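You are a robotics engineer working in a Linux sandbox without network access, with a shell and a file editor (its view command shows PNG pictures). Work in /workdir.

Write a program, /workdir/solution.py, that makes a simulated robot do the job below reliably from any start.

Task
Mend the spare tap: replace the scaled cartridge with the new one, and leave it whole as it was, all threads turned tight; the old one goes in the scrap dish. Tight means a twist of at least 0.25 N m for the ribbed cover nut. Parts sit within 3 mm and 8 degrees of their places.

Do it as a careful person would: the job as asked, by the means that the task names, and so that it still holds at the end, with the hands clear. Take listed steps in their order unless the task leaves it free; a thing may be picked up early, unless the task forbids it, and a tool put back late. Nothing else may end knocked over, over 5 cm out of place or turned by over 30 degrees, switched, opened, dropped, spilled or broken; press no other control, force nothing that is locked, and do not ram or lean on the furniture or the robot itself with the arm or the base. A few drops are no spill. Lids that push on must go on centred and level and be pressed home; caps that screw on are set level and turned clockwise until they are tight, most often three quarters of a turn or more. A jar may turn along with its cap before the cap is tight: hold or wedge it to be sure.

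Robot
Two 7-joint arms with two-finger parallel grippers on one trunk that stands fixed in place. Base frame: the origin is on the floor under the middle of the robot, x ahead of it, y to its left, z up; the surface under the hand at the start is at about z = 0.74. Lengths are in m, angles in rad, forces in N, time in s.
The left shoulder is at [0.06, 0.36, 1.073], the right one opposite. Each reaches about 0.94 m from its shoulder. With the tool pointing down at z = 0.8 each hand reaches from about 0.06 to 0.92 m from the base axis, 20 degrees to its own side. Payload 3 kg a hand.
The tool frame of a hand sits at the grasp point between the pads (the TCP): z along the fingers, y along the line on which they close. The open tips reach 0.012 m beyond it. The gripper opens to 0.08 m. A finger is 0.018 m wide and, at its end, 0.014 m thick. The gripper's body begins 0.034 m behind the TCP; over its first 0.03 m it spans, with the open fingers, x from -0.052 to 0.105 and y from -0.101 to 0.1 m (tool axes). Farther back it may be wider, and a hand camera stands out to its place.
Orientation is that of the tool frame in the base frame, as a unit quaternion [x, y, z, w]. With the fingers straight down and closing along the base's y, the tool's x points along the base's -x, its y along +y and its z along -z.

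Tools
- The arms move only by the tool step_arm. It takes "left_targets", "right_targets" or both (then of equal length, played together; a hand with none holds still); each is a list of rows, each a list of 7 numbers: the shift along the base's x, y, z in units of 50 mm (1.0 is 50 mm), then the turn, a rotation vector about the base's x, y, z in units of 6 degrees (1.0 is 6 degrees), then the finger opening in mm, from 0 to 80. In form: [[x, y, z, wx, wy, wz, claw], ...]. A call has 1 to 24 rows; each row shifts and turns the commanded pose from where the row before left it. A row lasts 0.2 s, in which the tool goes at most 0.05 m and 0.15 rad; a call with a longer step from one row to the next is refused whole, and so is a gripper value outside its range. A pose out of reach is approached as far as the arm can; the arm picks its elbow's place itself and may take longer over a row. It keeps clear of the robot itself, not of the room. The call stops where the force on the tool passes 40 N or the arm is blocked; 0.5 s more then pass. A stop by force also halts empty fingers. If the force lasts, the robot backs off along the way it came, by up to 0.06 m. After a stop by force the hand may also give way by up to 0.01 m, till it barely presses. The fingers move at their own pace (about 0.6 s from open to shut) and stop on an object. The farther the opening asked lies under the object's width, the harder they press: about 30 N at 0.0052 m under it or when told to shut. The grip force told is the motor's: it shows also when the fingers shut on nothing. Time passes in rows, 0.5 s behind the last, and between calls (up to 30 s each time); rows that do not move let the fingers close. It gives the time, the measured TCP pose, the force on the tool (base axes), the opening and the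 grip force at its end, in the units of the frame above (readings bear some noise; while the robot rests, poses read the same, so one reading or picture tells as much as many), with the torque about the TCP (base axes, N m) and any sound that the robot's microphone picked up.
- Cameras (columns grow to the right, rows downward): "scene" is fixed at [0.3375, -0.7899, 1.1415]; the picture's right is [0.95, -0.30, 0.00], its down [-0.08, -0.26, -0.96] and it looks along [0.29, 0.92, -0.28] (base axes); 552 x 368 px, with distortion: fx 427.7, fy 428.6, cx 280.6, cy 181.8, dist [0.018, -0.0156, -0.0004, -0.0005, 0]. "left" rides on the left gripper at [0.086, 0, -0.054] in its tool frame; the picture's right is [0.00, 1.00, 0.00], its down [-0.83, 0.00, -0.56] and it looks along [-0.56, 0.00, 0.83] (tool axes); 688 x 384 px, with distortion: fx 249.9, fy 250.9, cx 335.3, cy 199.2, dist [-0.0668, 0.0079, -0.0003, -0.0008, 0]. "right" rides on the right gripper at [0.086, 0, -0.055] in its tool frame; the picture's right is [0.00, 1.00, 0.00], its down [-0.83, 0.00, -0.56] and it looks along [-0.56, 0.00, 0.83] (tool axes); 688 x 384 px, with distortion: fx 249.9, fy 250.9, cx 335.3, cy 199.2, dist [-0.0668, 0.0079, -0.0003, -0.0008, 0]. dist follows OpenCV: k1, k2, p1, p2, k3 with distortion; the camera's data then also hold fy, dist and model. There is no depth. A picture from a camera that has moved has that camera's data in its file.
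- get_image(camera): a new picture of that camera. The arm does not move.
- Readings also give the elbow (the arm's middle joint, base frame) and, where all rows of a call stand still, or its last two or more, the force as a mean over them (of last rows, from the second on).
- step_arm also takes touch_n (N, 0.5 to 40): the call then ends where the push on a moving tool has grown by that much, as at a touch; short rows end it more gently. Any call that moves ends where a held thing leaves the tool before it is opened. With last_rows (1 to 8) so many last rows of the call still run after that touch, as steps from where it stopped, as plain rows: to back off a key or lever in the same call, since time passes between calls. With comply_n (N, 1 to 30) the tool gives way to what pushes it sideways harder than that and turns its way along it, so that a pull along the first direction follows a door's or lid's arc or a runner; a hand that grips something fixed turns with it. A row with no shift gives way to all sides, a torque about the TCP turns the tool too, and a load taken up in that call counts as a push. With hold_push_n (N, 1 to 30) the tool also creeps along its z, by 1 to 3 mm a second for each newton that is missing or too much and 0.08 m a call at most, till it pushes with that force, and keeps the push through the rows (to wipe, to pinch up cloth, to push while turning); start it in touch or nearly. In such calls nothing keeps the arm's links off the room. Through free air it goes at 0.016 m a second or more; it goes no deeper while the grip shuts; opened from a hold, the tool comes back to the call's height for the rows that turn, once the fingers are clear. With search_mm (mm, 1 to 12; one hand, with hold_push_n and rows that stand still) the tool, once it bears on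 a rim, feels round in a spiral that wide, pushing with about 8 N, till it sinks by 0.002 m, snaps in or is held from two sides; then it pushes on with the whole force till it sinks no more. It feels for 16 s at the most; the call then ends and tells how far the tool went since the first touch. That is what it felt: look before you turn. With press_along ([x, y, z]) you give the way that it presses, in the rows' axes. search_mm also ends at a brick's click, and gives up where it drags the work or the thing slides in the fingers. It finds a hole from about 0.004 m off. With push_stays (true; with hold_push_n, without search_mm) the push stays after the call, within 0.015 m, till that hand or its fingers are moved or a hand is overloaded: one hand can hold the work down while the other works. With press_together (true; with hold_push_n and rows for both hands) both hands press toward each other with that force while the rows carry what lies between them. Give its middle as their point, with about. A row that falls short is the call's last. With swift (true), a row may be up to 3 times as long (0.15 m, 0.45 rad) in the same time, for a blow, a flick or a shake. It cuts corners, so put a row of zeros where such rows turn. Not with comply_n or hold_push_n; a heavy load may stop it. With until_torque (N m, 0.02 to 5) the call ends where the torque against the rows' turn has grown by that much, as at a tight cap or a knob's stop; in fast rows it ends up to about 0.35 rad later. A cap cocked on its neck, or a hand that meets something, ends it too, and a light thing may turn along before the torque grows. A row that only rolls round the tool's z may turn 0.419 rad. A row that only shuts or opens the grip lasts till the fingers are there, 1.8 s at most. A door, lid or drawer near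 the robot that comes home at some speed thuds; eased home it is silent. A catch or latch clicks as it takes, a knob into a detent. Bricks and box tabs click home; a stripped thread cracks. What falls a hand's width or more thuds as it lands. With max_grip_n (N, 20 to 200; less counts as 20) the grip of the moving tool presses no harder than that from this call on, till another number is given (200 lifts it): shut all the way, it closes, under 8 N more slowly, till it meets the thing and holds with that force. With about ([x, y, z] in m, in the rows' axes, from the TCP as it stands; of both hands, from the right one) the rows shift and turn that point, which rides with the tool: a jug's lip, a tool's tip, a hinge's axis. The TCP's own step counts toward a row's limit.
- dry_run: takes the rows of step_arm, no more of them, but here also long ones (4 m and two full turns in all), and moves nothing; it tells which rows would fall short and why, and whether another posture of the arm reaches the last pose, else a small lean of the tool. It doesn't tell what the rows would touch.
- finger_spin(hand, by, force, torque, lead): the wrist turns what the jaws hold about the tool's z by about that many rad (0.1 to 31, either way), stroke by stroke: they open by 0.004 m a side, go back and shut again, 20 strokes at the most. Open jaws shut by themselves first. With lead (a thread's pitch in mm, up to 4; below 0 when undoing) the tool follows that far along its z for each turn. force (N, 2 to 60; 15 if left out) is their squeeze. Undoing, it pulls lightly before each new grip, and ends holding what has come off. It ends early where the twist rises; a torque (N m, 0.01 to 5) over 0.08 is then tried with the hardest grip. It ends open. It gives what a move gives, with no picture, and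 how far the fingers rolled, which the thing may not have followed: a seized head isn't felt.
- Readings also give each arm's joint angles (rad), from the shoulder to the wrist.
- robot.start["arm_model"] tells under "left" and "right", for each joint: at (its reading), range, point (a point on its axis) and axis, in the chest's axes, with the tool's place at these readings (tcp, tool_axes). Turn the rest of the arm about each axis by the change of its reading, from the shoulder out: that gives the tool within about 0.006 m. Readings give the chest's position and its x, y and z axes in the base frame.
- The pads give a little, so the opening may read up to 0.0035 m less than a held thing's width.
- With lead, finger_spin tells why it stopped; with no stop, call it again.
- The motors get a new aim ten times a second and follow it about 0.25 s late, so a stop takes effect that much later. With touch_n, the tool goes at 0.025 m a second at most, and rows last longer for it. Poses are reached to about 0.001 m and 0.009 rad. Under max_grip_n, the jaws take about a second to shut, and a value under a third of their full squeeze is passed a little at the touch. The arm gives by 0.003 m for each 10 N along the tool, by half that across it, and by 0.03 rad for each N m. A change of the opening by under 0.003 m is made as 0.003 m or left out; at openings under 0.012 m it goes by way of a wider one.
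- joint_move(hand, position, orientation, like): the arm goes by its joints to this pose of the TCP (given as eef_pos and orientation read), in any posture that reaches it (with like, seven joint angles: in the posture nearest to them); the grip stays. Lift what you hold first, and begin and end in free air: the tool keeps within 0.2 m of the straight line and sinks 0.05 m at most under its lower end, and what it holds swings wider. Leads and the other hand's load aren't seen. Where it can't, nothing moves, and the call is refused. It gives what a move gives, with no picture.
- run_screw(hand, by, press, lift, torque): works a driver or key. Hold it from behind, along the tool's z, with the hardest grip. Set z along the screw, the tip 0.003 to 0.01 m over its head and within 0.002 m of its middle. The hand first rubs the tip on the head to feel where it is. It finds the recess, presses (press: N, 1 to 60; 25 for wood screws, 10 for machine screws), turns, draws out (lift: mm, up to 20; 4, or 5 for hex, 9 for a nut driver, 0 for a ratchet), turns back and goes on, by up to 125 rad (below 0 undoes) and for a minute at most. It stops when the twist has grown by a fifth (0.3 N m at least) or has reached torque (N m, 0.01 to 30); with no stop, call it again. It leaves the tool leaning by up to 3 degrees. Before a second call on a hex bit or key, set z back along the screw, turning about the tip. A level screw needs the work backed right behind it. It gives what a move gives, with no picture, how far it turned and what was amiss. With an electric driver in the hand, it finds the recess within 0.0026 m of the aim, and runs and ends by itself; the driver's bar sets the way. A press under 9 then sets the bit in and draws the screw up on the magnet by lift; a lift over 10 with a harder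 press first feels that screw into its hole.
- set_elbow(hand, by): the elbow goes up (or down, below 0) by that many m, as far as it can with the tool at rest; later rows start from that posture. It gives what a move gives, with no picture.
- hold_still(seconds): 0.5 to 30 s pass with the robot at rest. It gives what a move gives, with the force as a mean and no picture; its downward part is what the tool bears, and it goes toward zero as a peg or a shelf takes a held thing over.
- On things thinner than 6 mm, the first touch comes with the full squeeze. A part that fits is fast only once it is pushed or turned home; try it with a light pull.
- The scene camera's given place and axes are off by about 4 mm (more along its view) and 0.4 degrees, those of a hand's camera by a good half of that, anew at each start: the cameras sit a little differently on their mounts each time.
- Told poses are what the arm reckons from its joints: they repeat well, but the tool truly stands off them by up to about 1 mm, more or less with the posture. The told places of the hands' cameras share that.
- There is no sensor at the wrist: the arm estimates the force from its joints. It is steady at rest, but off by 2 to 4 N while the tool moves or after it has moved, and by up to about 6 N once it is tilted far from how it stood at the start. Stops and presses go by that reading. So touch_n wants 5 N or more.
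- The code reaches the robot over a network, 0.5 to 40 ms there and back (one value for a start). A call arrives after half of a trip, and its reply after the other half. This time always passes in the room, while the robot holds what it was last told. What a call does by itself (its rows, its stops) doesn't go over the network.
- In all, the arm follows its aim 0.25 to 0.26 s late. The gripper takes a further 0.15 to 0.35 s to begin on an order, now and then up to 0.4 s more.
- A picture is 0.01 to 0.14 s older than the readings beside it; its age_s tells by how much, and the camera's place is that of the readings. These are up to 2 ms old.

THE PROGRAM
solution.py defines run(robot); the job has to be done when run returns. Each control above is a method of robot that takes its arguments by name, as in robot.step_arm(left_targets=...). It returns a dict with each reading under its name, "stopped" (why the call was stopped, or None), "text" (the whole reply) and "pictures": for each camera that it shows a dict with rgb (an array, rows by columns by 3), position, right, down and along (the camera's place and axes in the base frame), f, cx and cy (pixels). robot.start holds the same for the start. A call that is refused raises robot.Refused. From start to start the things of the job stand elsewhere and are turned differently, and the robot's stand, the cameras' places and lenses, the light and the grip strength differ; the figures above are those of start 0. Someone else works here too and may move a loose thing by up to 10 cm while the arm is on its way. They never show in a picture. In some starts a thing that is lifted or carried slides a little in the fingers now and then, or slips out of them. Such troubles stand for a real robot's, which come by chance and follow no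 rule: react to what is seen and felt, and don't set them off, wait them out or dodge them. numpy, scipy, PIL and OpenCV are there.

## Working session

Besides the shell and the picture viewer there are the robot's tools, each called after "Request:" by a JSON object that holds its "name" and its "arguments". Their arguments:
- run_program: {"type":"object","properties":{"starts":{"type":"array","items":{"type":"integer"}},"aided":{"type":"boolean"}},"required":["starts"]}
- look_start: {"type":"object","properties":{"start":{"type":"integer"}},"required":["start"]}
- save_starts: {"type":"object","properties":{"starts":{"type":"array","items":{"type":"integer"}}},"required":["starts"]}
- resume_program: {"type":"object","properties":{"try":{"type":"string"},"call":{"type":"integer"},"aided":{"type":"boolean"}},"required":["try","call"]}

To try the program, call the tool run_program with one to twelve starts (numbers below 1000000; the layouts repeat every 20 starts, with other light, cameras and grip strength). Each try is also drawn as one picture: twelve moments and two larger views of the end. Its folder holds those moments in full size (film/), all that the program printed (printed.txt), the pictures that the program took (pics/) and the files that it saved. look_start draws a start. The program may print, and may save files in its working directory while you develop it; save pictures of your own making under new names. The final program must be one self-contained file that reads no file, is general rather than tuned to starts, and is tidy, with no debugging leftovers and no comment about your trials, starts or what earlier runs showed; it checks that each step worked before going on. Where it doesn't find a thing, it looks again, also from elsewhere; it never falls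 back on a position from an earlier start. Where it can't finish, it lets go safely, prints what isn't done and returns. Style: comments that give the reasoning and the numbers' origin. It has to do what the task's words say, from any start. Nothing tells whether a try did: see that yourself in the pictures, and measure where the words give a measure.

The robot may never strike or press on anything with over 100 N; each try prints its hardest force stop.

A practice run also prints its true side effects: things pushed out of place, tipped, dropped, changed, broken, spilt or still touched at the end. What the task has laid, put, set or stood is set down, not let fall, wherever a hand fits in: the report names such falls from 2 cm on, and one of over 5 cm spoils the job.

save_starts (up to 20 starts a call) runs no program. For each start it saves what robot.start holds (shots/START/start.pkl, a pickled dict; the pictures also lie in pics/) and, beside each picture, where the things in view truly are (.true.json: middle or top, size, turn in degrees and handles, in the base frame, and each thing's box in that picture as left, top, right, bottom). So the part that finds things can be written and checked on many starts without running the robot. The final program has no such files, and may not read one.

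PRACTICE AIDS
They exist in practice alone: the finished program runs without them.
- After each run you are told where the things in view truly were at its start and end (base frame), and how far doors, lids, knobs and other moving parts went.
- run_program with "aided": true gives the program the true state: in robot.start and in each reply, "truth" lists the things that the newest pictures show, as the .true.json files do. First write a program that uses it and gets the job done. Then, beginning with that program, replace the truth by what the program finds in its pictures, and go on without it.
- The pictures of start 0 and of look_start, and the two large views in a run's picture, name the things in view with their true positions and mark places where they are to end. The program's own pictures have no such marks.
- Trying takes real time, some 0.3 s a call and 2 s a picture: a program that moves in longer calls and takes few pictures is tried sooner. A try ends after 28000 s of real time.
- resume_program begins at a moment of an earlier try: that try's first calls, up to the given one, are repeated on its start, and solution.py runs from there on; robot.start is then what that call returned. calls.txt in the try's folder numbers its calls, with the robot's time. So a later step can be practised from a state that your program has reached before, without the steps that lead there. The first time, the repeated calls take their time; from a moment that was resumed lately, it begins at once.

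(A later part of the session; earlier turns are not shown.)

```bash
cd /workdir && cat src/g_job.py
```

```text
# ---------------------------------------------------------------- the job

SWING = 100                       # a stroke on the nut goes this far either side of the middle of the wrist's range
STROKE = PITCH * 2 * SWING / 360  # what the nut travels in one
TIGHT = 0.35                      # N m: the 0.25 asked for, and 0.1 for the error of the torque's estimate


class Job(Bench):
    """Each step tells whether its check has shown it to be done; if not, it is called again."""

    def __init__(self, robot):
        super().__init__(robot)
        self.ready = False     # all parts have been found
        self.scrapped = False  # the scaled cartridge has been set down in the dish
        self.retakes = 0       # attempts to take it out again after it has fallen in
        self.zero = None       # what feel gives on the tight nut: the error of this arm's heights at the tap

    # ------------------------------------------------------------ finding things

    def prepare(self):
        """Maps the bench and finds the tap, the dish and the spare before anything is touched."""
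        self.tap, self.parts = None, {}
        for arm in self.arms:
            self.park(arm)
        views = self.survey(0.04 if len(self.cells) else 0.0)
        standing, self.cells = carve(views)
        self.fixed = np.zeros((0, 3))
        dots = self.spot_tap(views)
        if dots is None:
            return False
        dishes, spares = self.candidates(views, DISH), self.candidates(views, NEW)
        if not (dishes and spares):
            return False
        # The tap and the spare have shapes of their own, so their blurred shadows are taken out of the map.
        standing = standing[cKDTree(self.obstacles()[:, :2]).query(standing[:, :2])[0] > 0.03]
        self.parts[DISH], self.fixed = dishes[0], standing
        # One arm does it all, so that its errors cancel: the one with the shorter reach to the farthest place.
        places = [at(pose.origin, TABLE + 0.06) for pose in (self.tap, dishes[0], spares[0])]
        self.main = min(self.arms, key=lambda arm: max(np.linalg.norm(place - arm.shoulder) for place in places))
        if not self.measure_tap(dots):
            return False
        for guess in spares[:3]:
            self.fixed = standing[apart(standing, guess @ NEW.middle) > 0.034]
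            pose = self.inspect(NEW, guess @ NEW.middle)
            if pose:
                self.parts[NEW], self.ready = pose, True
                return True
        return False

    def place_tap(self, dots, yaw):
        self.tap = Pose(rot('z', yaw), at(dots, TABLE))
        self.parts.update({model: self.seated(model) for model in (OLD, NUT, HANDLE)})

    def spot_tap(self, views):
        """The pair of dots that most views agree on, anywhere in both arms' reach. Anything at another height,
        like the drawings on the leaflets, falls on a different place in each view."""
        pairs = [(strength, (red + blue) / 2, heading(red - blue) + 90) for view in views
                 for strength, red, blue in dot_pairs(view, np.array([0.55, 0.0, DOTS_Z]), 0.3, 3)]
        if not pairs:
            return None
        votes = [sum(s for s, p, y in pairs if apart(p, point) < 0.012 and abs(wrap(y - yaw)) < 30)
                 for _, point, yaw in pairs]
        _, dots, yaw = pairs[int(np.argmax(votes))]
        self.place_tap(dots, yaw)
        return dots

    def measure_tap(self, dots):
        """Five close views of the dots, across half a turn of the wrist, part the camera's error from their place."""
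        self.use(self.main)
        arm, views = self.arm, []
        for turn, tilt, distance in ((-90, 20, 0.15), (-90, -10, 0.13), (0, 10, 0.13), (90, 25, 0.2), (90, -5, 0.13)):
            self.travel(looking_at(dots, arm.easy_yaw(dots) - turn * arm.side, tilt, distance))
            views.append(arm.look())
        seen = sightings(views, dots)
        if len(seen) < 4:
            return False
        dots, yaw, misfit = solve_dots(seen, dots, arm.camera)
        self.place_tap(dots, yaw)
        return misfit < 1.0

    # ------------------------------------------------------------ taking the tap apart

    def take_off(self, model):
        """Takes a part off the tap, if it is on it, and sets it aside."""
        if self.on_tap(self.parts[model]):
            if not (self.unscrew() if model is NUT else self.pick(model)):
                self.find(model)
                return False
            self.put_aside()
        return True

    def on_nut(self, rise, turn):
        """The stance round the nut when it is this far above its seat, turned from the middle of the wrist's range."""
        point = self.seated(NUT) @ (0, 0, NUT.hold[0] + rise)
        return stance(point, self.main.easy_yaw(point) + turn)

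    def grip_nut(self, where, arriving=False):
        """Grips the nut, coming down on it or swinging back round it with 6 mm to spare on each side."""
        arm = self.arm
        if arriving:
            arm.claw = 70
            self.travel(raised(where, 0.04))
            if arm.lower(where, 8.0):
                raise Blocked()
        else:
            arm.open(64)
        arm.settle(where)
        if not arm.grip(NUT.hold[1]):
            raise Blocked()

    def free_hand(self):
        """Lets go of something that is fixed."""
        arm = self.arm
        arm.open(max(arm.claw, arm.opening * 1000 + 16))
        arm.go(drawn_back(arm.here, 0.06), step=0.02)

    def centre_on_nut(self):
        """Gripping the fixed nut draws the hand onto its axis along the closing line; three headings fix the axis."""
        arm, lines, reached = self.arm, [], []
        for turn in (SWING, 0, -SWING):
            self.grip_nut(self.on_nut(0, turn), arriving=not lines)
            lines.append(arm.pose.axes[:2, 1])
            reached.append(lines[-1] @ arm.pose.origin[:2])
        self.tap = Pose(self.tap.axes, at(np.linalg.lstsq(np.array(lines), np.array(reached), rcond=None)[0], TABLE))

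    def unscrew(self):
        """Turns the nut off in strokes that rise with the thread. From the last half turn on, each ends with a pull
        of 4 mm: a nut that is still on its thread leaves that to the arm's give, some 8 N, and doesn't come."""
        arm, felt = self.main, self.feel(NUT)
        untouched = self.zero is None
        if untouched:
            self.centre_on_nut()
            self.zero = felt
        rise = max(felt - self.zero, 0)
        for stroke in range(12):  # twice the strokes that the thread takes
            self.grip_nut(self.on_nut(rise, -SWING), arriving=stroke == 0 and not untouched)
            if stroke or rise < THREAD:
                rise += STROKE * (rise < THREAD)
                arm.move(self.on_nut(rise, SWING), pressing=True)
            if rise > THREAD - PITCH / 2:
                end = as_stance(arm.aim, arm.here[3])
                arm.move(raised(end, 0.004), step=0.002, pressing=True)
                if arm.height > end[2] + 0.0025:
                    self.take(NUT, arm.pose @ Pose(DOWN, (0, 0, NUT.hold[0])))
                    return True
                arm.move(end, step=0.002, pressing=True)
        self.free_hand()
        return False

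    def scrap_old(self):
        """Sets the scaled cartridge down in the dish; the next call then has to see it there. One that has fallen
        in is taken again and set down properly, unless six attempts at that fail. A touch over 8 mm above the
        bottom is the dish's rim."""
        dish, pose = self.find(DISH), self.find(OLD)
        if self.in_dish(pose @ (0, 0, OLD.waist[0])):
            if self.scrapped or self.retakes == 6:
                return True
            self.retakes += 1
        self.scrapped = False
        if not self.pick(OLD):
            return False
        spots = [(-0.3 * np.hypot(x, y), dish @ (x, y, 0.004)) for x in (-0.022, 0, 0.022) for y in (-0.011, 0, 0.011)]
        self.scrapped = self.set_down(spots, self.arm.here[4], 0.008)
        return False

    # ------------------------------------------------------------ putting it together

    def fetch(self, model):
        """Takes a part upright in the main hand, and gives the stance in which it is home. Where that can't be done
        at once, the part is first taken off the tap, turned over or moved into the open, and the answer is None."""
        def home(arm, grasp):
            return arm.stance_for(self.seated(model) @ grasp.inverse())

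        def suits(arm, where):  # the wrist has to have the turn left that brings a key or a lever into line
            return -0.06 * (model is not NUT and arm.strain(home(arm, tool(where).inverse() @ pose)) > 0.9)

        pose = self.find(model)
        if self.on_tap(pose):
            self.take_off(model)
        elif not pose.upright:
            self.turn_over(model)
        elif self.pick(model, suits):
            if self.arm is self.main and abs(self.arm.here[4]) < 5:
                return self.on_nut(0, SWING) if model is NUT else home(self.arm, self.grasp)
            self.put_aside()
        return None

    def lower_onto_tap(self, home):
        """Lines the held part up 4 mm over its entry and lowers it until it touches, at the latest 6 mm past home."""
        arm, clear = self.arm, self.entry(self.held) - self.seated(self.held).origin[2]
        self.travel(raised(home, clear + 0.012))
        arm.settle(raised(home, clear + 0.004), step=0.01)
        arm.lower(raised(home, -0.006))

    def work_in(self, home, within, rim):
        """Where the held part has stopped short, feels round for the hole (0) while it is higher than rim, and turns
        it up to 12 degrees either way, in steps smaller than the key's play of 6. Tells how far it is above home."""
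        arm = self.arm
        for turn in (0, 0, 4, 4, 4, -16, -4, -4, 0, 12):
            if arm.height - home[2] < within:
                break
            if turn:
                arm.turn(turn, hold_push_n=6)
            elif arm.height - home[2] > rim:
                arm.stand(2, hold_push_n=8, search_mm=8)
        return arm.height - home[2]

    def seat_new(self):
        """The cartridge only reaches its seat with the key in its slot, so its height shows that it sits right.
        It isn't let go unless it is well inside the bore, which is 30 mm deep."""
        home = self.fetch(NEW)
        if home is None:
            return False
        self.lower_onto_tap(home)
        if self.work_in(home, 0.0015, 0.010) > 0.012:
            return False
        self.let_go(30)
        return abs(self.feel(NEW) - self.zero) < 0.002

    def twist(self):
        """Turns the nut on in steps of 3 degrees across one rib or more; the highest twist that it stands, against
        the reading with the fingers open. They slip on the ribs at about twice the twist asked for, sparing the thread.
        """
        arm, readings = self.arm, []
        for _ in range(12):
            arm.turn(-3)
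            readings.append(arm.reading('torque')[2])
        arm.open(64)
        return max(readings) - arm.reading('torque')[2]

    def screw_nut_on(self):
        home = self.fetch(NUT)
        if home is None:
            return False
        arm = self.arm
        self.lower_onto_tap(home)
        self.let_go(64)
        # Let go, the nut should lie level on the start of its thread. If it stands over 2 mm higher it has caught
        # on the rim: grips from two sides draw it onto the axis.
        rise = self.feel(NUT) - self.zero
        for turn in (SWING - 90, SWING) * 2:
            if rise < THREAD + 0.002:
                break
            self.grip_nut(self.on_nut(rise, turn), arriving=True)
            arm.lower(self.on_nut(0, turn))
            self.free_hand()
            rise = self.feel(NUT) - self.zero
        if not 0 <= rise < THREAD + 0.002:
            return False
        # The first two strokes bear down by 1 mm, so that the thread takes. It can't be tight before the fifth.
        for stroke in range(10):
            self.grip_nut(self.on_nut(rise, SWING), arriving=stroke == 0)
            rise = max(rise - STROKE, 0)
            stopped = arm.move(self.on_nut(rise - 0.001 * (stroke < 2), -SWING), pressing=True, until_torque=TIGHT)
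            if stroke >= 4 and (stopped or stroke > 4) and (twist := self.twist()) > TIGHT:
                print(f'The cover nut stands a twist of {twist:.2f} N m.')
                self.free_hand()
                self.parts[NUT] = self.seated(NUT)
                return abs(self.feel(NUT) - self.zero) < PITCH / 2  # a cocked nut is stiff too, but stands higher
        return False

    def press_handle_on(self):
        """Sets the handle on the stem and presses it home with the fingertips; its detent takes 20 N. The catch
        snaps as it takes, but may pop out again as a hard press ends, and a light touch then puts it back.
        The limits are those of the task, 3 mm and 8 degrees, less 3 degrees for the error of the pictures."""
        home = self.fetch(HANDLE)
        if home is None:
            return False
        arm = self.arm
        arm.heard = ''
        self.lower_onto_tap(home)
        if self.work_in(home, 0.003, 0.003) > 0.008:
            return False
        self.let_go(66)
        for push in (25, 0, 0, 30, 0, 0, 0):
            rise = self.feel(HANDLE, push) - self.zero
            if not push and arm.heard.rfind('snap') > arm.heard.rfind('pop'):
                break
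        else:
            return False
        home = self.parts[HANDLE] = self.seated(HANDLE)
        arm.claw = 80
        views = self.views_of(home @ (0.04, 0, 0.03)) if abs(rise) < 0.003 else []  # the middle of the lever
        return bool(views) and abs(wrap(HANDLE.fit(views, home, (0, 0, 0, 0, 0, 6)).yaw - home.yaw)) < 5

    # ------------------------------------------------------------ carrying on after a mishap

    def recover(self):
        """After a failed attempt: what is still held is set down, and what has slipped is found again."""
        arm = self.arm
        if self.held:
            arm.stand()  # empty fingers get the time to shut
        if self.held and arm.opening > 0.004:
            arm.width = arm.opening
            arm.go(raised(arm.here, 0.04), step=0.008)
            self.put_aside()
        elif arm.claw == 0 and arm.opening > 0.004:
            self.free_hand()
        if self.held:
            print(f'The {self.held.name} has slipped from the fingers.')
            self.fallen.add(self.held)
        self.held = self.grasp = None
        for model in (HANDLE, NUT, OLD, NEW):
            if self.ready and model not in self.parts:
                self.find(model)

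    def persist(self, step, attempts):
        """Repeats a step until its own check says that it has worked."""
        for _ in range(attempts):
            try:
                self.recover()
                if step():
                    return True
            except Slipped:
                continue
            except (Blocked, self.robot.Refused):
                print('The hand did not get where it was sent.')
                self.misses.append(self.plan)
        return False

    def withdraw(self):
        self.arm.open(80)
        self.park(self.arm)
        return True

    def mend(self):
        """Setting a fallen part upright uses up to four attempts, so the later steps are given more of them."""
        steps = [('find the tap, the dish and the spare', self.prepare, 3),
                 ('pull the handle off', lambda: self.take_off(HANDLE), 6),
                 ('unscrew the cover nut', lambda: self.take_off(NUT), 6),
                 ('put the scaled cartridge in the dish', self.scrap_old, 14),
                 ('seat the new cartridge', self.seat_new, 14),
                 ('screw the cover nut tight', self.screw_nut_on, 14),
                 ('press the handle on', self.press_handle_on, 14),
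                 ('see that no fall has upset the dish', lambda: self.fallen <= {OLD} or self.scrap_old(), 8)]
        try:
            while steps and self.persist(*steps[0][1:]):
                steps.pop(0)
        except Missing as name:
            print(f'The {name} is nowhere to be seen.')
        finally:
            self.ready = False
            self.persist(self.withdraw, 3)
            if self.retakes and not self.scrapped:
                print('The scaled cartridge has fallen into the dish and could not be set down there anew.')
            print('Not done: ' + '; '.join(step[0] for step in steps) + '.' if steps else 'The tap is mended.')


def run(robot):
    Job(robot).mend()
```

```bash
cd /workdir && cat src/c_model.py src/d_map.py
```

```text
# ---------------------------------------------------------------- the parts

def lathe(profile, step):
    """Samples (point, normal, area, colour) of a turned shape; profile: (radius, height, colour up to here) in mm."""
    samples = []
    for (r0, z0, _), (r1, z1, colour) in zip(profile, profile[1:]):
        length = np.hypot(r1 - r0, z1 - z0)
        rings = max(1, round(length / step))
        for share in (np.arange(rings) + 0.5) / rings:
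            r, z = r0 + share * (r1 - r0), z0 + share * (z1 - z0)
            count = max(6, round(2 * np.pi * r / step))
            for angle in (np.arange(count) + share * rings / 2) * 360 / count:
                out = flat(angle)
                samples.append((r * out + z * UP, ((z1 - z0) * out - (r1 - r0) * UP) / length,
                                2 * np.pi * r / count * length / rings, colour))
    return samples


def brick(middle, size, colour, step, pitch=0.0):
    """Samples of a box (mm) whose x axis rises by pitch degrees."""
    samples, turn = [], rot('y', -pitch)
    for axis, sign in itertools.product(range(3), (-1, 1)):
        counts = [1 if k == axis else max(2, round(size[k] / step)) for k in range(3)]
        for cell in itertools.product(*map(range, counts)):
            point = ((np.array(cell) + 0.5) / counts - 0.5) * size
            point[axis] = sign * size[axis] / 2
            samples.append((middle + turn @ point, sign * turn[:, axis],
                            np.prod(size) / size[axis] / np.prod(counts), colour))
    return samples


def outline(samples):
    return np.array([sample[0] for sample in samples]) / 1000


def passes_through(points, sight, radius, low, high):
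    """Whether rays from points along sight enter an upright cylinder round the z axis."""
    across = np.maximum(sight[..., 0] ** 2 + sight[..., 1] ** 2, 1e-9)
    nearest = -(points[:, 0] * sight[..., 0] + points[:, 1] * sight[..., 1]) / across
    half = np.sqrt(np.maximum(nearest ** 2 - (points[:, 0] ** 2 + points[:, 1] ** 2 - radius ** 2) / across, 0))
    climb = np.where(abs(sight[..., 2]) < 1e-6, 1e-6, sight[..., 2])
    first, second = (low - points[:, 2]) / climb, (high - points[:, 2]) / climb
    enters = np.maximum(np.maximum(nearest - half, np.minimum(first, second)), 0)
    return np.minimum(nearest + half, np.maximum(first, second)) - enters > 0.0005


class Model:
    """A loose thing, with the origin under its foot and z along its axis. All lengths are given in mm.

    middle   the point that it is searched and turned about
    telling  the colours that give it away from afar
    rests    the ways that it can lie: (turn from upright, number of headings to try)
    enough   the least agreement and explained area (mm2) that count as having seen it; about 40 % of what the
             thing gives in the open, so that it may be half hidden
    cores    solid cylinders (radius, from, to) that hide some of it; mouth: the radius of an open foot
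    seat     the foot's height over the bench when it is home on the tap
    hold     where it is gripped upright (height, width); waist: the same when it lies
    spine    points (x, z) at which it may also be pinched when it lies in a tight place
    """

    def __init__(self, name, samples, middle, telling, rests, enough, cores=(), mouth=0, seat=0, hold=(0, 0),
                 waist=(0, 0), spine=()):
        points, normals, areas, colours = zip(*[sample for sample in samples if sample[3]])
        self.name, self.telling, self.enough = name, telling, enough
        self.points, self.normals, self.areas = np.float32(points) / 1000, np.float32(normals), np.float32(areas)
        self.colours = np.array([COLOURS.index(c) for c in colours])
        self.middle, self.cores, self.mouth = np.array(middle) / 1000, np.reshape(cores, (-1, 3)) / 1000, mouth / 1000
        self.seat, self.hold, self.waist = seat / 1000, np.array(hold) / 1000, np.array(waist) / 1000
        self.spine = [np.array([x, 0, z]) / 1000 for x, z in spine]
        self.skin = skin = outline(samples)
        self.faces = np.array([sample[1] for sample in samples])
        self.outline = skin[::3]
        self.top = skin[np.hypot(skin[:, 0], skin[:, 1]) < 0.02, 2].max()  # near the axis, so without the lever
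        self.rests = [(turn, ((self.middle - skin) @ turn[2]).max(), headings) for turn, headings in rests]

    def match(self, views, axes, origins, every=1):
        """How well a stack of poses explains the views: per pose and sample, the evidence and its weight, which
        is the area that the sample turns to the camera."""
        points, normals, colours = self.points[::every], self.normals[::every], self.colours[::every]
        axes, origins = np.float32(axes), np.float32(origins)
        world = points @ axes.transpose(0, 2, 1) + origins[:, None]
        up = axes[:, 2, :]
        mirror = colours == COLOURS.index('chrome')
        gained = weights = 0
        for view in views:
            eye = np.float32(view.place()[0])
            sight = np.einsum('pji,pj->pi', axes, eye - origins)[:, None] - points
            distance = np.sqrt(np.einsum('psi,psi->ps', sight, sight))
            sight /= distance[..., None]
            facing = np.einsum('psi,si->ps', sight, normals)
            weight = self.areas[::every] * every * np.maximum(facing, 0) * (distance.mean() / distance) ** 2
            if mirror.any():  # chrome is grey only where it mirrors the room; where it mirrors the bench it is wood
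                rise = 2 * facing * (up @ normals.T) - np.einsum('psi,pi->ps', sight, up)
                weight *= np.where(mirror, ramp(rise, -0.05, 0.25), 1)
            for core in self.cores:
                weight *= ~passes_through(points, sight, *core)
            if self.mouth:  # the inside shows only through the open foot
                hollow = (np.hypot(points[:, 0], points[:, 1]) < self.mouth + 1e-4) & (normals[:, 2] < 0.5)
                exits = points[:, :2] + sight[..., :2] * points[:, 2:] / np.maximum(-sight[..., 2:], 1e-3)
                weight *= ~hollow | (np.linalg.norm(exits, axis=2) < self.mouth)
            pixels, inside = view.project(world)
            pixels = np.where(inside[..., None], pixels, 1).astype(np.float32)
            weight *= inside * (cv2.remap(view.clear, pixels, None, cv2.INTER_NEAREST) > 0)
            pixels[..., 1] += colours * view.a.shape[0]  # the colours' layers are stacked into one tall image
            layers = view.evidence.reshape(-1, view.a.shape[1])
            gained = gained + weight * cv2.remap(layers, pixels, None, cv2.INTER_LINEAR)
            weights = weights + weight
        return gained / len(views), weights / len(views)

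    def fit(self, views, pose, spread, rounds=9, every=1):
        """Cross-entropy search round pose; spread: three shifts (mm) and three turns, along the base's axes.
        The best sixth of each round sets the next; the spread also widens while the mean is still on the move."""
        random = np.random.default_rng(0)
        mean, width = np.zeros(6), np.array(spread, float)

        def poses(steps):
            axes = Rotation.from_rotvec(np.radians(steps[:, 3:])).as_matrix() @ pose.axes
            return axes, pose @ self.middle + steps[:, :3] / 1000 - axes @ self.middle

        for _ in range(rounds):
            steps = mean + width * random.standard_normal((16 * np.count_nonzero(spread), 6))
            steps[0] = mean
            score = self.match(views, *poses(steps), every)[0].sum(1)
            best = steps[np.argsort(-score)[:len(steps) // 6]]
            width = 0.3 * width + 0.7 * np.sqrt(best.var(0) + 0.5 * (best.mean(0) - mean) ** 2)
            mean = best.mean(0)
        axes, origins = poses(mean[None])
        return self.rate(views, Pose(axes[0], origins[0]))

    def rate(self, views, pose):
        """Notes on pose the area that it explains (mm2) and how well its colours in view agree (-1 to 1)."""
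        gained, weights = (x[0] for x in self.match(views, pose.axes[None], pose.origin[None]))
        groups = [self.colours == colour for colour in np.unique(self.colours)]
        shares = [gained[group].sum() / weights[group].sum() for group in groups if weights[group].sum() > 10]
        pose.explains, pose.agrees = float(gained.sum()), float(np.mean(shares or [-1]))
        if self is HANDLE and pose.lean < 45:  # from above, only the dots tell its top from its underside
            dots = [pair for view in views for pair in dot_pairs(view, pose @ (0, 0, self.top), 0.012)]
            pose.explains *= 1.15 if any(strength > 0.2 for strength, _, _ in dots) else 0.9
        return pose

    def resting(self, views, place, floor):
        """The best pose of the part at rest near place, for each way that it can lie; the likeliest first.
        A coarse grid (6 mm) gives the start, and the fit covers the gaps of that grid."""
        found = []
        for turn, height, headings in self.rests:
            shifts = level_grid(np.zeros(3), 0.012, 0.006).reshape(-1, 3)
            axes = np.repeat(rot('z', np.arange(headings) * 360 / headings) @ turn, len(shifts), 0)
            origins = at(place, floor + height) + np.tile(shifts, (headings, 1)) - axes @ self.middle
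            best = self.match(views, axes, origins, 5)[0].sum(1).argmax()
            swing = 200 / headings if headings > 1 else 0
            found.append(self.fit(views, Pose(axes[best], origins[best]), (5, 5, 0, 0, 0, swing), rounds=6, every=3))
        return sorted(found, key=lambda pose: -pose.explains)

    def tumbled(self, views, place, rests):
        """The best pose near place when the part may lean on something: any turn, any height. The search starts
        from the poses at rest and from the best of 9000 at random, which leave gaps of some 15 degrees."""
        random = np.random.default_rng(0)
        axes = Rotation.random(9000, random).as_matrix()
        origins = place + random.normal(0, 0.011, (len(axes), 3)) - axes @ self.middle
        best = np.argsort(-self.match(views, axes, origins, 11)[0].sum(1))[:4]
        found = [self.fit(views, pose, (5, 5, 7, 15, 15, 15), rounds=8, every=5)
                 for pose in rests + [Pose(axes[k], origins[k]) for k in best]]
        return self.fit(views, max(found, key=lambda pose: pose.explains), (2, 2, 3, 5, 5, 5), every=2)

    def pinched(self, grasp):
        """What pads of 18 by 20 mm close on when the part has this pose in the tool frame: its middle and its
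        width along y. None unless they meet it face to face and within 22 degrees of square, as friction asks."""
        points, facing, sides = grasp @ self.skin, self.faces @ grasp.axes[1], []
        inside = (abs(points[:, 0]) < 0.009) & (abs(points[:, 2]) < 0.010)
        for sign in (-1, 1):
            out = np.where(inside, sign * points[:, 1], -1)
            touched = inside & (out > out.max() - 0.001) & (sign * facing > 0.93)
            if not touched.any():
                return None
            sides.append(points[touched].mean(0))
        x, width, z = sides[1] - sides[0]
        return (sides[0][1] + width / 2, width) if width < 0.073 and np.hypot(x, z) < 0.3 * width else None


def cartridge_model(name, body, collar, middle, telling, enough):
    """A body 35 mm across, a collar and a square stem of 9 mm, by which it is held; the key points along x."""
    profile = [(0, 0, None), (17.5, 0, None), (17.5, 3, None), (17.5, 37, body), (16.5, 38, body), (12, 38, body),
               (12, 49, collar), (5, 49, collar)]
    return Model(name, lathe(profile, 2.2) + brick((0, 0, 59), (9, 9, 20), 'brass', 1.8), (0, 0, middle), telling,
                 [(np.eye(3), 1), (rot('y', 90), 12)], enough,
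                 cores=[(17.4, 0, 37.5), (11.9, 37, 48.9), (4.4, 48, 68.9)], seat=84.5, hold=(63, 9), waist=(25, 35),
                 spine=[(0, 12), (0, 30), (0, 62)])


def dish_model():
    """108 by 83 by 22 mm with round corners. The eye sees a red patch as large as its rim; the hand meets its walls."""
    top = [((x, y, 22), UP, 3.5 ** 2, 'red') for x in np.arange(-52.5, 53, 3.5) for y in np.arange(-40.25, 41, 3.5)
           if np.hypot(max(abs(x) - 43, 0), max(abs(y) - 30.5, 0)) < 11]
    box = brick((0, 0, 11), (108, 83, 22), None, 3)
    model = Model('scrap dish', top + box, (0, 0, 11), ['red'], [(np.eye(3), 18)], (0.35, 2500))
    model.outline = outline([sample for sample in box if sample[1][2] == 0])[::3]
    return model


def nut_model():
    """A cup 51 mm across its ribs and open below, with a hole for the cartridge's collar."""
    profile = [(0, 26, None), (12.5, 26, 'hole'), (22, 26, 'dull'), (22, 4, 'chrome'), (22, 0, None),
               (25.5, 0, 'chrome'), (25.5, 22, 'chrome'), (23, 29, 'chrome'), (12.5, 29, 'chrome'), (0, 29, 'hole')]
    rests = [(np.eye(3), 1), (rot('y', 90), 12), (rot('y', 180), 1)]
    return Model('cover nut', lathe(profile, 2.0), (0, 0, 14.5), ['dull'], rests, (0.3, 400),
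                 mouth=22, seat=97, hold=(25, 51), waist=(13, 51), spine=[(0, 13)])


def handle_model():
    """A hub 44 mm across, with a lever along x that rises by 10 degrees. It lies on its foot, tipped onto the
    lever's end, on its back or on either side. The lever is thin, so the headings are tried every 6 degrees."""
    hub = [(0, 0, None), (22, 0, 'chrome'), (22, 29, 'chrome'), (20, 31, 'chrome'), (10, 33.6, 'chrome'),
           (0, 34.4, 'chrome')]
    turns = [np.eye(3), rot('y', 25), rot('y', -6) @ rot('x', 180), *(rot('y', 6.5) @ rot('x', [90, -90]))]
    return Model('handle', lathe(hub, 2.5) + brick((60, 0, 35), (83, 21, 8), 'chrome', 2.5, 10), (15, 0, 24), ['dull'],
                 [(turn, 60) for turn in turns], (0.4, 800), seat=129, hold=(19, 44), waist=(8, 44),
                 spine=[(0, 12), (40, 31.5), (65, 36)])


NEW = cartridge_model('new cartridge', 'blue', 'pale', 25, ['blue'], (0.28, 300))
OLD = cartridge_model('scaled cartridge', 'brown', 'beige', 45, ['beige', 'brass'], (0.22, 220))
DISH, NUT, HANDLE = dish_model(), nut_model(), handle_model()

# The fixed tap, with x along the lever: its block, and its body with the spout, the outlet and the block's two feet.
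BLOCK = outline(brick((0, 0, 15), (100, 120, 30), None, 7))
TAP = outline(lathe([(27, 30, None), (24, 115, None), (0, 115, None)], 7)
              + brick((0, 88, 70), (24, 130, 36), None, 6) + brick((0, 135, 56), (22, 22, 16), None, 6)
              + brick((0, 70, 3), (24, 22, 6), None, 6) + brick((0, -70, 3), (24, 22, 6), None, 6))


def key_heading(views, origin):
    """Where the key points on the upright new cartridge. From above, the key (5 mm wide, or 15 degrees) makes the
    blue outline bulge by 3 mm just under the body's top. In a slanting view the body's own side hides that, so
    such a view counts for less: a third at 20 degrees."""
    headings, bulge = np.arange(0, 360, 3), 0
    rays = origin + 0.037 * UP + np.linspace(0.015, 0.023, 17)[:, None, None] * np.array([flat(h) for h in headings])
    for view in views:
        reach = view.sample(ramp(view.b - view.a, 0.4, 1.0), rays)[0].sum(0)
        sight = view.place()[0] - origin
        weight = (sight[2] / np.linalg.norm(sight)) ** 16
        bulge += weight * np.maximum(reach - np.maximum(np.roll(reach, 7), np.roll(reach, -7)), 0)
    return headings[ndimage.gaussian_filter1d(bulge, 1.5, mode='wrap').argmax()]


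def likely_places(views, model, heights):
    """Points at these heights, in the square metre before the robot, where the views agree on a patch of each of the
    part's telling colours; the likeliest first. The blur is a quarter of a part's width."""
    step = 0.005
    grids = np.array([level_grid(np.array([0.5, 0.0, TABLE + height]), 0.5, step) for height in heights])
    values = np.zeros(grids.shape[:3])
    for value, grid in zip(values, grids):
        layers = []
        for view in views:
            samples = [view.sample(np.maximum(view.shows(colour), 0), grid) for colour in model.telling]
            patches = np.min([cv2.GaussianBlur(shown, (0, 0), 0.012 / step) for shown, _ in samples], 0)
            # Each of two colours has a quarter of the room that one would have.
            layers.append(np.ma.masked_array(patches * len(samples) ** 2, ~samples[0][1]))
        layers = np.ma.array(layers)
        value[:] = (np.ma.median(layers, 0) + layers.min(0)).filled(0) / 2 * (layers.count(0) >= min(2, len(views)))
    peaks = np.argwhere((values == ndimage.maximum_filter(values, 7)) & (values > 0.08))
    return [grids[tuple(peak)] for peak in sorted(peaks, key=lambda peak: -values[tuple(peak)])]


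# ---------------------------------------------------------------- what is in the way

CELL = 0.01

# Boxes round the hand in its tool frame (mm), which with the fingers fill the spans that the robot's description gives.
BODY = np.array([[(-21, -102, -110), (21, 102, -34)],      # the gripper's body
                 [(-53, -18, -80), (-20, 18, -43)],        # its plug
                 [(72, -18, -82), (96, 18, -47)],          # the camera
                 [(90, -18, -82), (107, 18, -58)],
                 [(20, -8, -97), (80, 8, -65)],            # the camera's bracket
                 [(-45, -90, -160), (45, 45, -108)],       # the flange
                 [(-70, -70, -300), (70, 70, -150)]]) / 1000  # the wrist


def slender(views, cells, layers):
    """Which cells hold thin chrome, like the filter's spout; it mirrors the wood, so its colour tells nothing. It
    shows as streaks under 15 pixels wide that differ from their ground by 15 %, more than the wood's grain does.
    Other cells meet such streaks in every view by chance, so only those count that form a post from 6 to 15 cm
    above something low, or hang on to one within 7 cm of it and up to 20 cm high."""
    streaked, looks = np.ones(cells.shape[:3], bool), np.zeros(cells.shape[:3], int)
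    for view in views:
        light = np.ascontiguousarray(view.light)
        over, under = (cv2.morphologyEx(light, way, disc(15)) for way in (cv2.MORPH_CLOSE, cv2.MORPH_OPEN))
        # Widened by 4 pixels, about half a cell, a streak can't slip between two cells.
        value, seen = view.sample(cv2.dilate(over - under, disc(9)), cells.reshape(layers.size, -1, 3))
        streaked &= ((value > 0.15) | ~seen).reshape(streaked.shape)
        looks += seen.reshape(streaked.shape)
    streaked &= (looks >= 2) & (np.arange(cells.shape[2]) < 20)
    tall = ndimage.binary_propagation(ndimage.grey_opening(layers, 3) > 11, mask=layers > 0)
    posts = (layers > 0) & ~ndimage.binary_dilation(tall, disc(7)) & (streaked[..., 6:15].sum(2) >= 7)
    near = ndimage.binary_dilation(posts, disc(15))
    return ndimage.binary_propagation(streaked & posts[..., None], np.ones((3, 3, 3)), streaked & near[..., None])


def carve(views):
    """What stands on the bench (points on its skin) and the bench's own cells. A cell is empty if any view sees
    wood or the low red dish through it; what is left, and is joined to the bench, is taken to be solid."""
    xs, ys, zs = np.arange(0.1, 1.0, CELL), np.arange(-0.6, 0.6, CELL), np.arange(TABLE + 0.003, 1.02, CELL)
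    cells = np.stack(np.meshgrid(xs, ys, zs, indexing='ij'), -1)
    free, looks = np.zeros(cells.shape[:3], bool), np.zeros(cells.shape[:3], int)
    for view in views:
        wood = (np.maximum(view.shows('wood'), view.shows('red')) > 0).astype(np.uint8)
        # Two pixels are given up all round, for the error of the camera's mount.
        wood = cv2.erode(cv2.morphologyEx(wood, cv2.MORPH_CLOSE, np.ones((2, 2))), np.ones((5, 5))).astype(np.float32)
        value, seen = view.sample(wood, cells.reshape(len(xs) * len(ys), -1, 3))
        free |= (value > 0.5).reshape(free.shape)
        looks += seen.reshape(free.shape)
    # The bench is the rectangle round the largest bare patch, less 2 cm all round.
    patches, _ = ndimage.label(ndimage.binary_opening(free[..., 0], iterations=2))
    bare = patches == np.bincount(patches.ravel())[1:].argmax() + 1
    bench = np.zeros(bare.shape, np.uint8)
    corners = cv2.boxPoints(cv2.minAreaRect(np.argwhere(bare)[:, ::-1].astype(np.float32)))
    cv2.fillConvexPoly(bench, np.round(corners).astype(np.int32), 1)
    bench = ndimage.binary_erosion(bench, iterations=2)
    layers = np.logical_and.accumulate(~free & (looks >= 1) & bench[..., None], axis=2).sum(2)
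    # The leaflets, alone over 13 cm tall, have wood-coloured drawings on them: the slits that those cut are filled.
    closed = ndimage.grey_closing(layers, 5)
    layers = np.where(closed > 13, closed, layers)
    solid = (np.arange(len(zs)) < layers[..., None]) | slender(views, cells, layers)
    skin = solid & ~ndimage.binary_erosion(solid)
    return cells[skin], cells[..., 0, :][bench]


def clearance(pose, opening, obstacles, load=None):
    """The least gap between the hand (with the box that it carries) and the bench or the obstacles, up to 4 cm.
    The bench's height is sure and the fingers are meant to come close, so those gaps count for 4 and 5 mm more."""
    gap = opening / 2
    finger = np.array([[(-0.0095, gap, -TIPS), (0.0095, gap + 0.014, TIPS)],
                       [(-0.013, gap + 0.002, -0.034), (0.013, gap + 0.028, -TIPS)]])
    boxes = np.concatenate([finger, finger * (1, -1, 1), BODY] + ([] if load is None else [[load]]))
    middles, halves = boxes.mean(1), abs(boxes[:, 1] - boxes[:, 0]) / 2
    gaps = (pose @ middles)[:, 2] - halves @ abs(pose.axes[2]) - TABLE + 0.004
    local = pose.inverse() @ obstacles
    local = local[(abs(local[:, :2]) < 0.15).all(1) & (local[:, 2] < 0.11)]
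    if len(local):
        outside = abs(local[:, None] - middles) - halves
        gaps = np.minimum(gaps, (np.linalg.norm(np.maximum(outside, 0), axis=2) + np.minimum(outside.max(2), 0)).min(0))
    gaps[:4] += 0.005
    return min(float(gaps.min()), 0.04)
```

```bash
cd /workdir && cat dev/off.py dev/debug.py dev/ed.py dev/S; cat dev/fake.py dev/p.py; ls runs | tail -20
```

```text
import sys,pickle,json,glob,os,time
sys.path.insert(0,'/workdir/dev')
import numpy as np,cv2
np.set_printoptions(precision=4, suppress=True, linewidth=170)
src=''.join(open(f).read() for f in sorted(glob.glob('/workdir/src/[a-z]_*.py')))
open('/workdir/dev/sol.py','w').write(src)
from sol import *
def V(f,cams):
    p=pickle.load(open(f,'rb'))
    h=min(('left','right'),key=lambda h:np.linalg.norm(p[h+'_pos']-p['position']))
    v=View(p,cams.setdefault(h,Camera()),Pose(Rotation.from_quat(p[h+'_quat']).as_matrix(),p[h+'_pos']),p[h+'_opening'],p.get('holding',False)); v.side=h; v.name=f
    return v
def bgr(v): return v.picture['rgb'][:,:,::-1].copy()
def grid_im(ims,cols):
    H=max(i.shape[0] for i in ims);W=max(i.shape[1] for i in ims)
    ims=[cv2.copyMakeBorder(i,0,H-i.shape[0],0,W-i.shape[1],0) for i in ims]
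    while len(ims)%cols: ims.append(np.zeros_like(ims[0]))
    return np.vstack([np.hstack(ims[i:i+cols]) for i in range(0,len(ims),cols)])
def calib(views,guess,cam):
    obs=[]
    for v in views:
        q=dot_pairs(v,guess,0.02)
        if q: obs.append((v,v.project(np.array(q[0][1:]))[0]))
    def res(x):
        d=flat(x[3])*DOT_GAP/2; P=np.array([x[:3]+d,x[:3]-d]); m=x[4:]
        return np.r_[np.concatenate([(v.project(P,m)[0]-uv).ravel() for v,uv in obs])/0.5,m[:3]/0.002,m[3:]/0.005,(x[2]-DOTS_Z)/0.0005]
    s=least_squares(res,np.r_[guess,90,np.zeros(6)],loss='soft_l1',x_scale=np.r_[[1e-3]*3,1,[1e-3]*3,[3e-3]*3])
    cam.mount=s.x[4:]; return s.x
def overlay(v,model,pose,r=45,size=220):
    g,w=model.match([v],pose.axes[None],pose.origin[None])
    c=v.project((pose@model.middle)[None])[0][0]; k=size/(2*r)
    M=np.float32([[k,0,size/2-k*c[0]],[0,k,size/2-k*c[1]]])
    im=cv2.warpAffine(bgr(v),M,(size,size),flags=cv2.INTER_CUBIC); im2=im.copy()
    uv=v.project(pose@model.points)[0]
    for q,gg,ww in zip(uv,g[0],w[0]):
        if ww>0.02:
            x,y=(q-c)*k+size/2; cv2.circle(im2,(int(x),int(y)),1,(0,255,0) if gg>0 else (0,0,255),-1)
    return np.vstack([im,im2])
def RV(run,n):
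    d=pickle.load(open(f'{run}/V{n:03d}.pkl','rb')); p=d['p']; p['rgb']=cv2.imread(f'{run}/V{n:03d}.png')[:,:,::-1].copy()
    c=Camera(); c.mount=d['mount']; c.wood=d['wood']
    v=View(p,c,Pose(*d['hand']),d['opening']); v.d=d; v.truth=d['truth']; v.side=d['side']; v.name=f'{run}/{n}'
    return v
def R_(s): return sorted(glob.glob(f'/workdir/runs/*_start{s}'))[-1]
def mapim(run):
    P,B=pickle.load(open(run+'/map.pkl','rb'))
    H=np.zeros((90,120)); ij=lambda P:(np.round((P[:,0]-0.1)/CELL).astype(int),np.round((P[:,1]+0.6)/CELL).astype(int))
    H[ij(B)]=0.02; np.maximum.at(H,ij(P),P[:,2]-TABLE+0.03)
    return cv2.resize(cv2.applyColorMap(np.uint8(np.clip(H/0.33,0,1)*255),cv2.COLORMAP_TURBO),None,fx=5,fy=5,interpolation=0)
MODELS={m.name:m for m in (NEW,OLD,NUT,HANDLE,DISH)}
TN={'cover nut':'ribbed cover nut','handle':'tap handle'}
def bench_at(run,n):
    v=RV(run,n); j=Bench.__new__(Job); j.fixed,j.cells=pickle.load(open(run+'/map.pkl','rb'))
    j.tap=Pose(*v.d['tap']); j.parts={MODELS[k]:Pose(*q) for k,q in v.d['parts'].items()}; j.fallen={MODELS[k] for k in v.d.get('fallen',[])}; j.held=None
    return j
def PP(p,m): return 'mid%s l%.0f y%.0f ag%.2f ex%.0f'%(((p@m.middle)*1000).round(),p.lean,p.yaw,p.agrees,p.explains)


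# ---------------- development only ----------------
import pickle as _pk, traceback as _tb, time as _tm
np.set_printoptions(precision=4, suppress=True, linewidth=170)
_S = dict(n=0, truth={}, log=open('log.txt', 'w'), job=None, depth=0, t=0, calls=0)
def LOG(*a):
    print('%4.0f' % _S['t'] + '  ' * _S['depth'], *a, file=_S['log'], flush=True)
def _f(x):
    if isinstance(x, Pose):
        return 'P(%s y%.1f l%.1f%s)' % ((x.origin * 1000).round(1), x.yaw, x.lean, ' ag%.2f ex%.0f []' % (x.agrees, x.explains) if x.explains else '')
    if isinstance(x, (Model, Arm)): return x.name
    if isinstance(x, View): return 'V%d' % x.n
    if isinstance(x, np.ndarray): return str(np.r_[x[:3] * 1000, x[3:]].round(1)) if x.shape in ((5,), (3,)) else 'arr%s' % (x.shape,)
    if isinstance(x, (list, tuple)): return '[' + ','.join(map(_f, x[:2])) + (',..' if len(x) > 2 else '') + ']'
    if isinstance(x, float): return '%.4g' % x
    return '' if callable(x) else str(x)
def _truth(name):
    key = {'cover nut': 'ribbed cover nut', 'handle': 'tap handle'}.get(name, name)
    t = _S['truth'].get(key)
    return 'T%s y%s t%s z%s @V%d' % (t.get('centre'), t.get('yaw'), t.get('tilt'), t.get('foot_top_z'), t['n']) if t else ''
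def _wrap(cls, name, quiet=False):
    f = getattr(cls, name)
    def g(self, *a, **k):
        if not quiet: LOG(name + '(' + ', '.join(map(_f, a[:3])) + ')')
        _S['depth'] += 1
        try: r = f(self, *a, **k)
        except Exception as e:
            LOG('!!', name, repr(e)); raise
        finally: _S['depth'] -= 1
        m = next((x for x in a if isinstance(x, Model)), None) or getattr(self, 'held', None)
        extra = ''
        if cls is Arm:
            extra = '@%s F%s T%s op%.1f g%s' % (_f(self.here), self.reading('ft_force'), self.reading('torque')[2], self.opening * 1000, self.reading('grip_force'))
        elif m and name in ('inspect', 'in_hand', 'find'):
            extra = _truth(m.name) + (' hand ' + _f(self.arm.here) + ' grasp ' + _f(self.grasp) if name == 'in_hand' else '')
        if r is not None or quiet: LOG((name + '(' + ', '.join(map(_f, a[:2])) + ')' if quiet else '') + ' ->', _f(r), extra)
        return r
    setattr(cls, name, g)
for _n in 'inspect survey pick set_down prepare take_off scrap_old seat_new screw_nut_on press_handle_on turn_over'.split(): _wrap(Job, _n)
for _n in 'feel plan_pick centre_on_nut candidates twist work_in'.split(): _wrap(Job, _n, True)
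_fit = Model.fit
def fit(self, views, pose, spread, *a, **k):
    r = _fit(self, views, pose, spread, *a, **k)
    if self is HANDLE and spread == (0, 0, 0, 0, 0, 6): LOG('final handle', _f(r), _truth('handle'))
    return r
Model.fit = fit
for _n in ('lower', 'grip', 'turn', 'unwind'): _wrap(Arm, _n, True)
_follow = Arm.follow
def follow(self, way, step):
    try: return _follow(self, way, step)
    finally: LOG('  ~~', self.name, _f(self.here), 'E', self.reading('elbow'), 'J', self.reading('joint angles'), 'held' if self.width else '')
Arm.follow = follow
_note, _look = Arm.note, Arm.look
def note(self, reply):
    _S['t'] = reply.get('time_s', _S['t']); _S['calls'] += 1
    if 'elbow' in reply['text'].split('\n')[0]: LOG('  << elbow', reply['text'].split('\n')[0][:80])
    for line in reply['text'].split('\n'):
        if line.startswith(('heard', 'fingers rolled')): LOG('  <<', line)
        if 'out of reach' in line: LOG('  !! reach', line[-110:])
    if reply['stopped'] and 'as was asked' not in reply['stopped']: LOG('  << stopped', reply['stopped'][:110], reply.get(self.name + '_eef_pos'))
    t = reply.get('truth')
    for x in (t.get('things', []) if isinstance(t, dict) else t) or []:
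        if 'centre' in x: _S['truth'][x['name']] = dict(x, n=_S['n'])
    return _note(self, reply)
def look(self):
    v = _look(self); v.n = _S['n']; _S['n'] += 1
    p = dict(v.picture); rgb = p.pop('rgb'); job = _S['job']
    cv2.imwrite('V%03d.png' % v.n, rgb[:, :, ::-1])
    pl = lambda q: (q.axes, q.origin) if q else None
    _pk.dump(dict(p=p, side=self.name, hand=pl(self.pose), opening=self.opening, mount=self.camera.mount, wood=self.camera.wood,
                  truth={k: t for k, t in _S['truth'].items() if t['n'] == v.n}, tap=pl(job.tap), grasp=pl(job.grasp), parts={m.name: pl(q) for m, q in job.parts.items()}, held=job.held and job.held.name, fallen=[m.name for m in job.fallen]), open('V%03d.pkl' % v.n, 'wb'))
    return v
Arm.note, Arm.look = note, look
_init = Job.__init__
def init(self, robot): _S['job'] = self; _init(self, robot)
Job.__init__ = init
_run = run
def run(robot):
    t0 = _tm.time()
    try: _run(robot)
    except Exception:
        LOG(_tb.format_exc()); print(_tb.format_exc()[-150:])
    job = _S['job']
    _pk.dump((job.fixed, job.cells), open('map.pkl', 'wb'))
    LOG('END tap', _f(job.tap), job.main.name, 'mount', job.main.camera.mount, 'pics', _S['n'], 'real %.0f' % (_tm.time() - t0), 'cpu %.0f' % _tm.process_time())
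A='src/e_arm.py'; F='src/f_bench.py'; G='src/g_job.py'; B='src/b_view.py'; C='src/c_model.py'; D='dev/debug.py'; H='src/a_head.py'; M='src/d_map.py'
def sub(f, a, b):
    s = open(f).read(); assert s.count(a) == 1, (f, a, s.count(a)); open(f, 'w').write(s.replace(a, b))
def cut(f, a, b, new):
    s = open(f).read(); assert s.count(a) == 1, (f, a, s.count(a)); i = s.index(a); j = s.index(b, i); open(f, 'w').write(s[:i] + new + s[j:])
#!/bin/bash
# summary of the newest runs of these starts
for s in "$@"; do d=$(ls -d /workdir/runs/*_start$s | tail -1)
echo "== $s $(tail -1 $d/log.txt | awk '{print $1"s",$9}') $(tail -1 $d/printed.txt | cut -c1-100)"
grep -E '!!|<< stopped|thud|crack|FAKE|turn_over\(|unwind' $d/log.txt | grep -v -E 'torque grew|it sank|!! (take_off|seat|screw|press|scrap|fetch|turn_over)' | sed 's/the force on the tool passed its limit at/LIMIT/; s/(the readings are from after.* \[/[/; s/; the commanded.* \[/ [/; s/  */ /g' | cut -c1-120 | head -${N:-10}
echo "   $(grep -E 'twist\(|work_in|final handle|feel\(' $d/log.txt | sed -E 's/.*twist.*-> /tw /; s/.*work_in.*-> /wi /; s/.*feel\((.).*-> /\1 /; s/.*final handle.*\] (y[-0-9.]+) .*(ag[-0-9.]+).* (y[-0-9.]+) t.*/H \1 \2 \3/' | awk '{if($1=="tw"||$1=="H")printf "%s; ",$0; else printf "%s %.1f; ",$1,$2*1000}')"
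done

# fake drops: PLAN = list of (model name, which carry of that model, share of the way)
_F = dict(count={}, plan=None)
_travel = Job.travel
def travel(self, goal):
    if _F['plan'] is None:
        rng = np.random.default_rng(int(abs(self.robot.start['pictures']['scene']['position'][0]) * 1e6) + SEED)
        _F['plan'] = {key: rng.uniform(0.15, 0.9) for key in PLAN}
    if self.held:
        n = _F['count'][self.held.name] = _F['count'].get(self.held.name, 0) + 1
        share = _F['plan'].get((self.held.name, n))
        if share:
            arm = self.arm; pts = [arm.here] + self.route(goal)
            st = [s for a, b in zip(pts, pts[1:]) for s in between(a, b, 0.03, 7.5)]
            rows = arm.rows(arm.pose, st); k = max(1, int(share * len(rows)))
            LOG('FAKE drop', self.held.name, 'at', _f(st[k - 1]))
            w = arm.width * 1000; arm.width = None
            if k > 2: arm.play(rows[:k - 2])
            rest = rows[max(k - 2, 0):k + 2]
            for r in rest: r[6] = min(w + 8, 80)
            arm.play(rest); arm.stand(); arm.stand()
            raise Slipped()
    return _travel(self, goal)
Job.travel = travel
SEED = 11
PLAN = [('new cartridge', 1), ('handle', 2), ('cover nut', 2)]
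045_start225
045_start226
045_start227
045_start228
045_start229
046_start226
047_start226
048_start226
049_start120
049_start126
049_start127
049_start131
049_start134
049_start135
050_start120
050_start126
050_start138
050_start140
050_start143
050_start151
```

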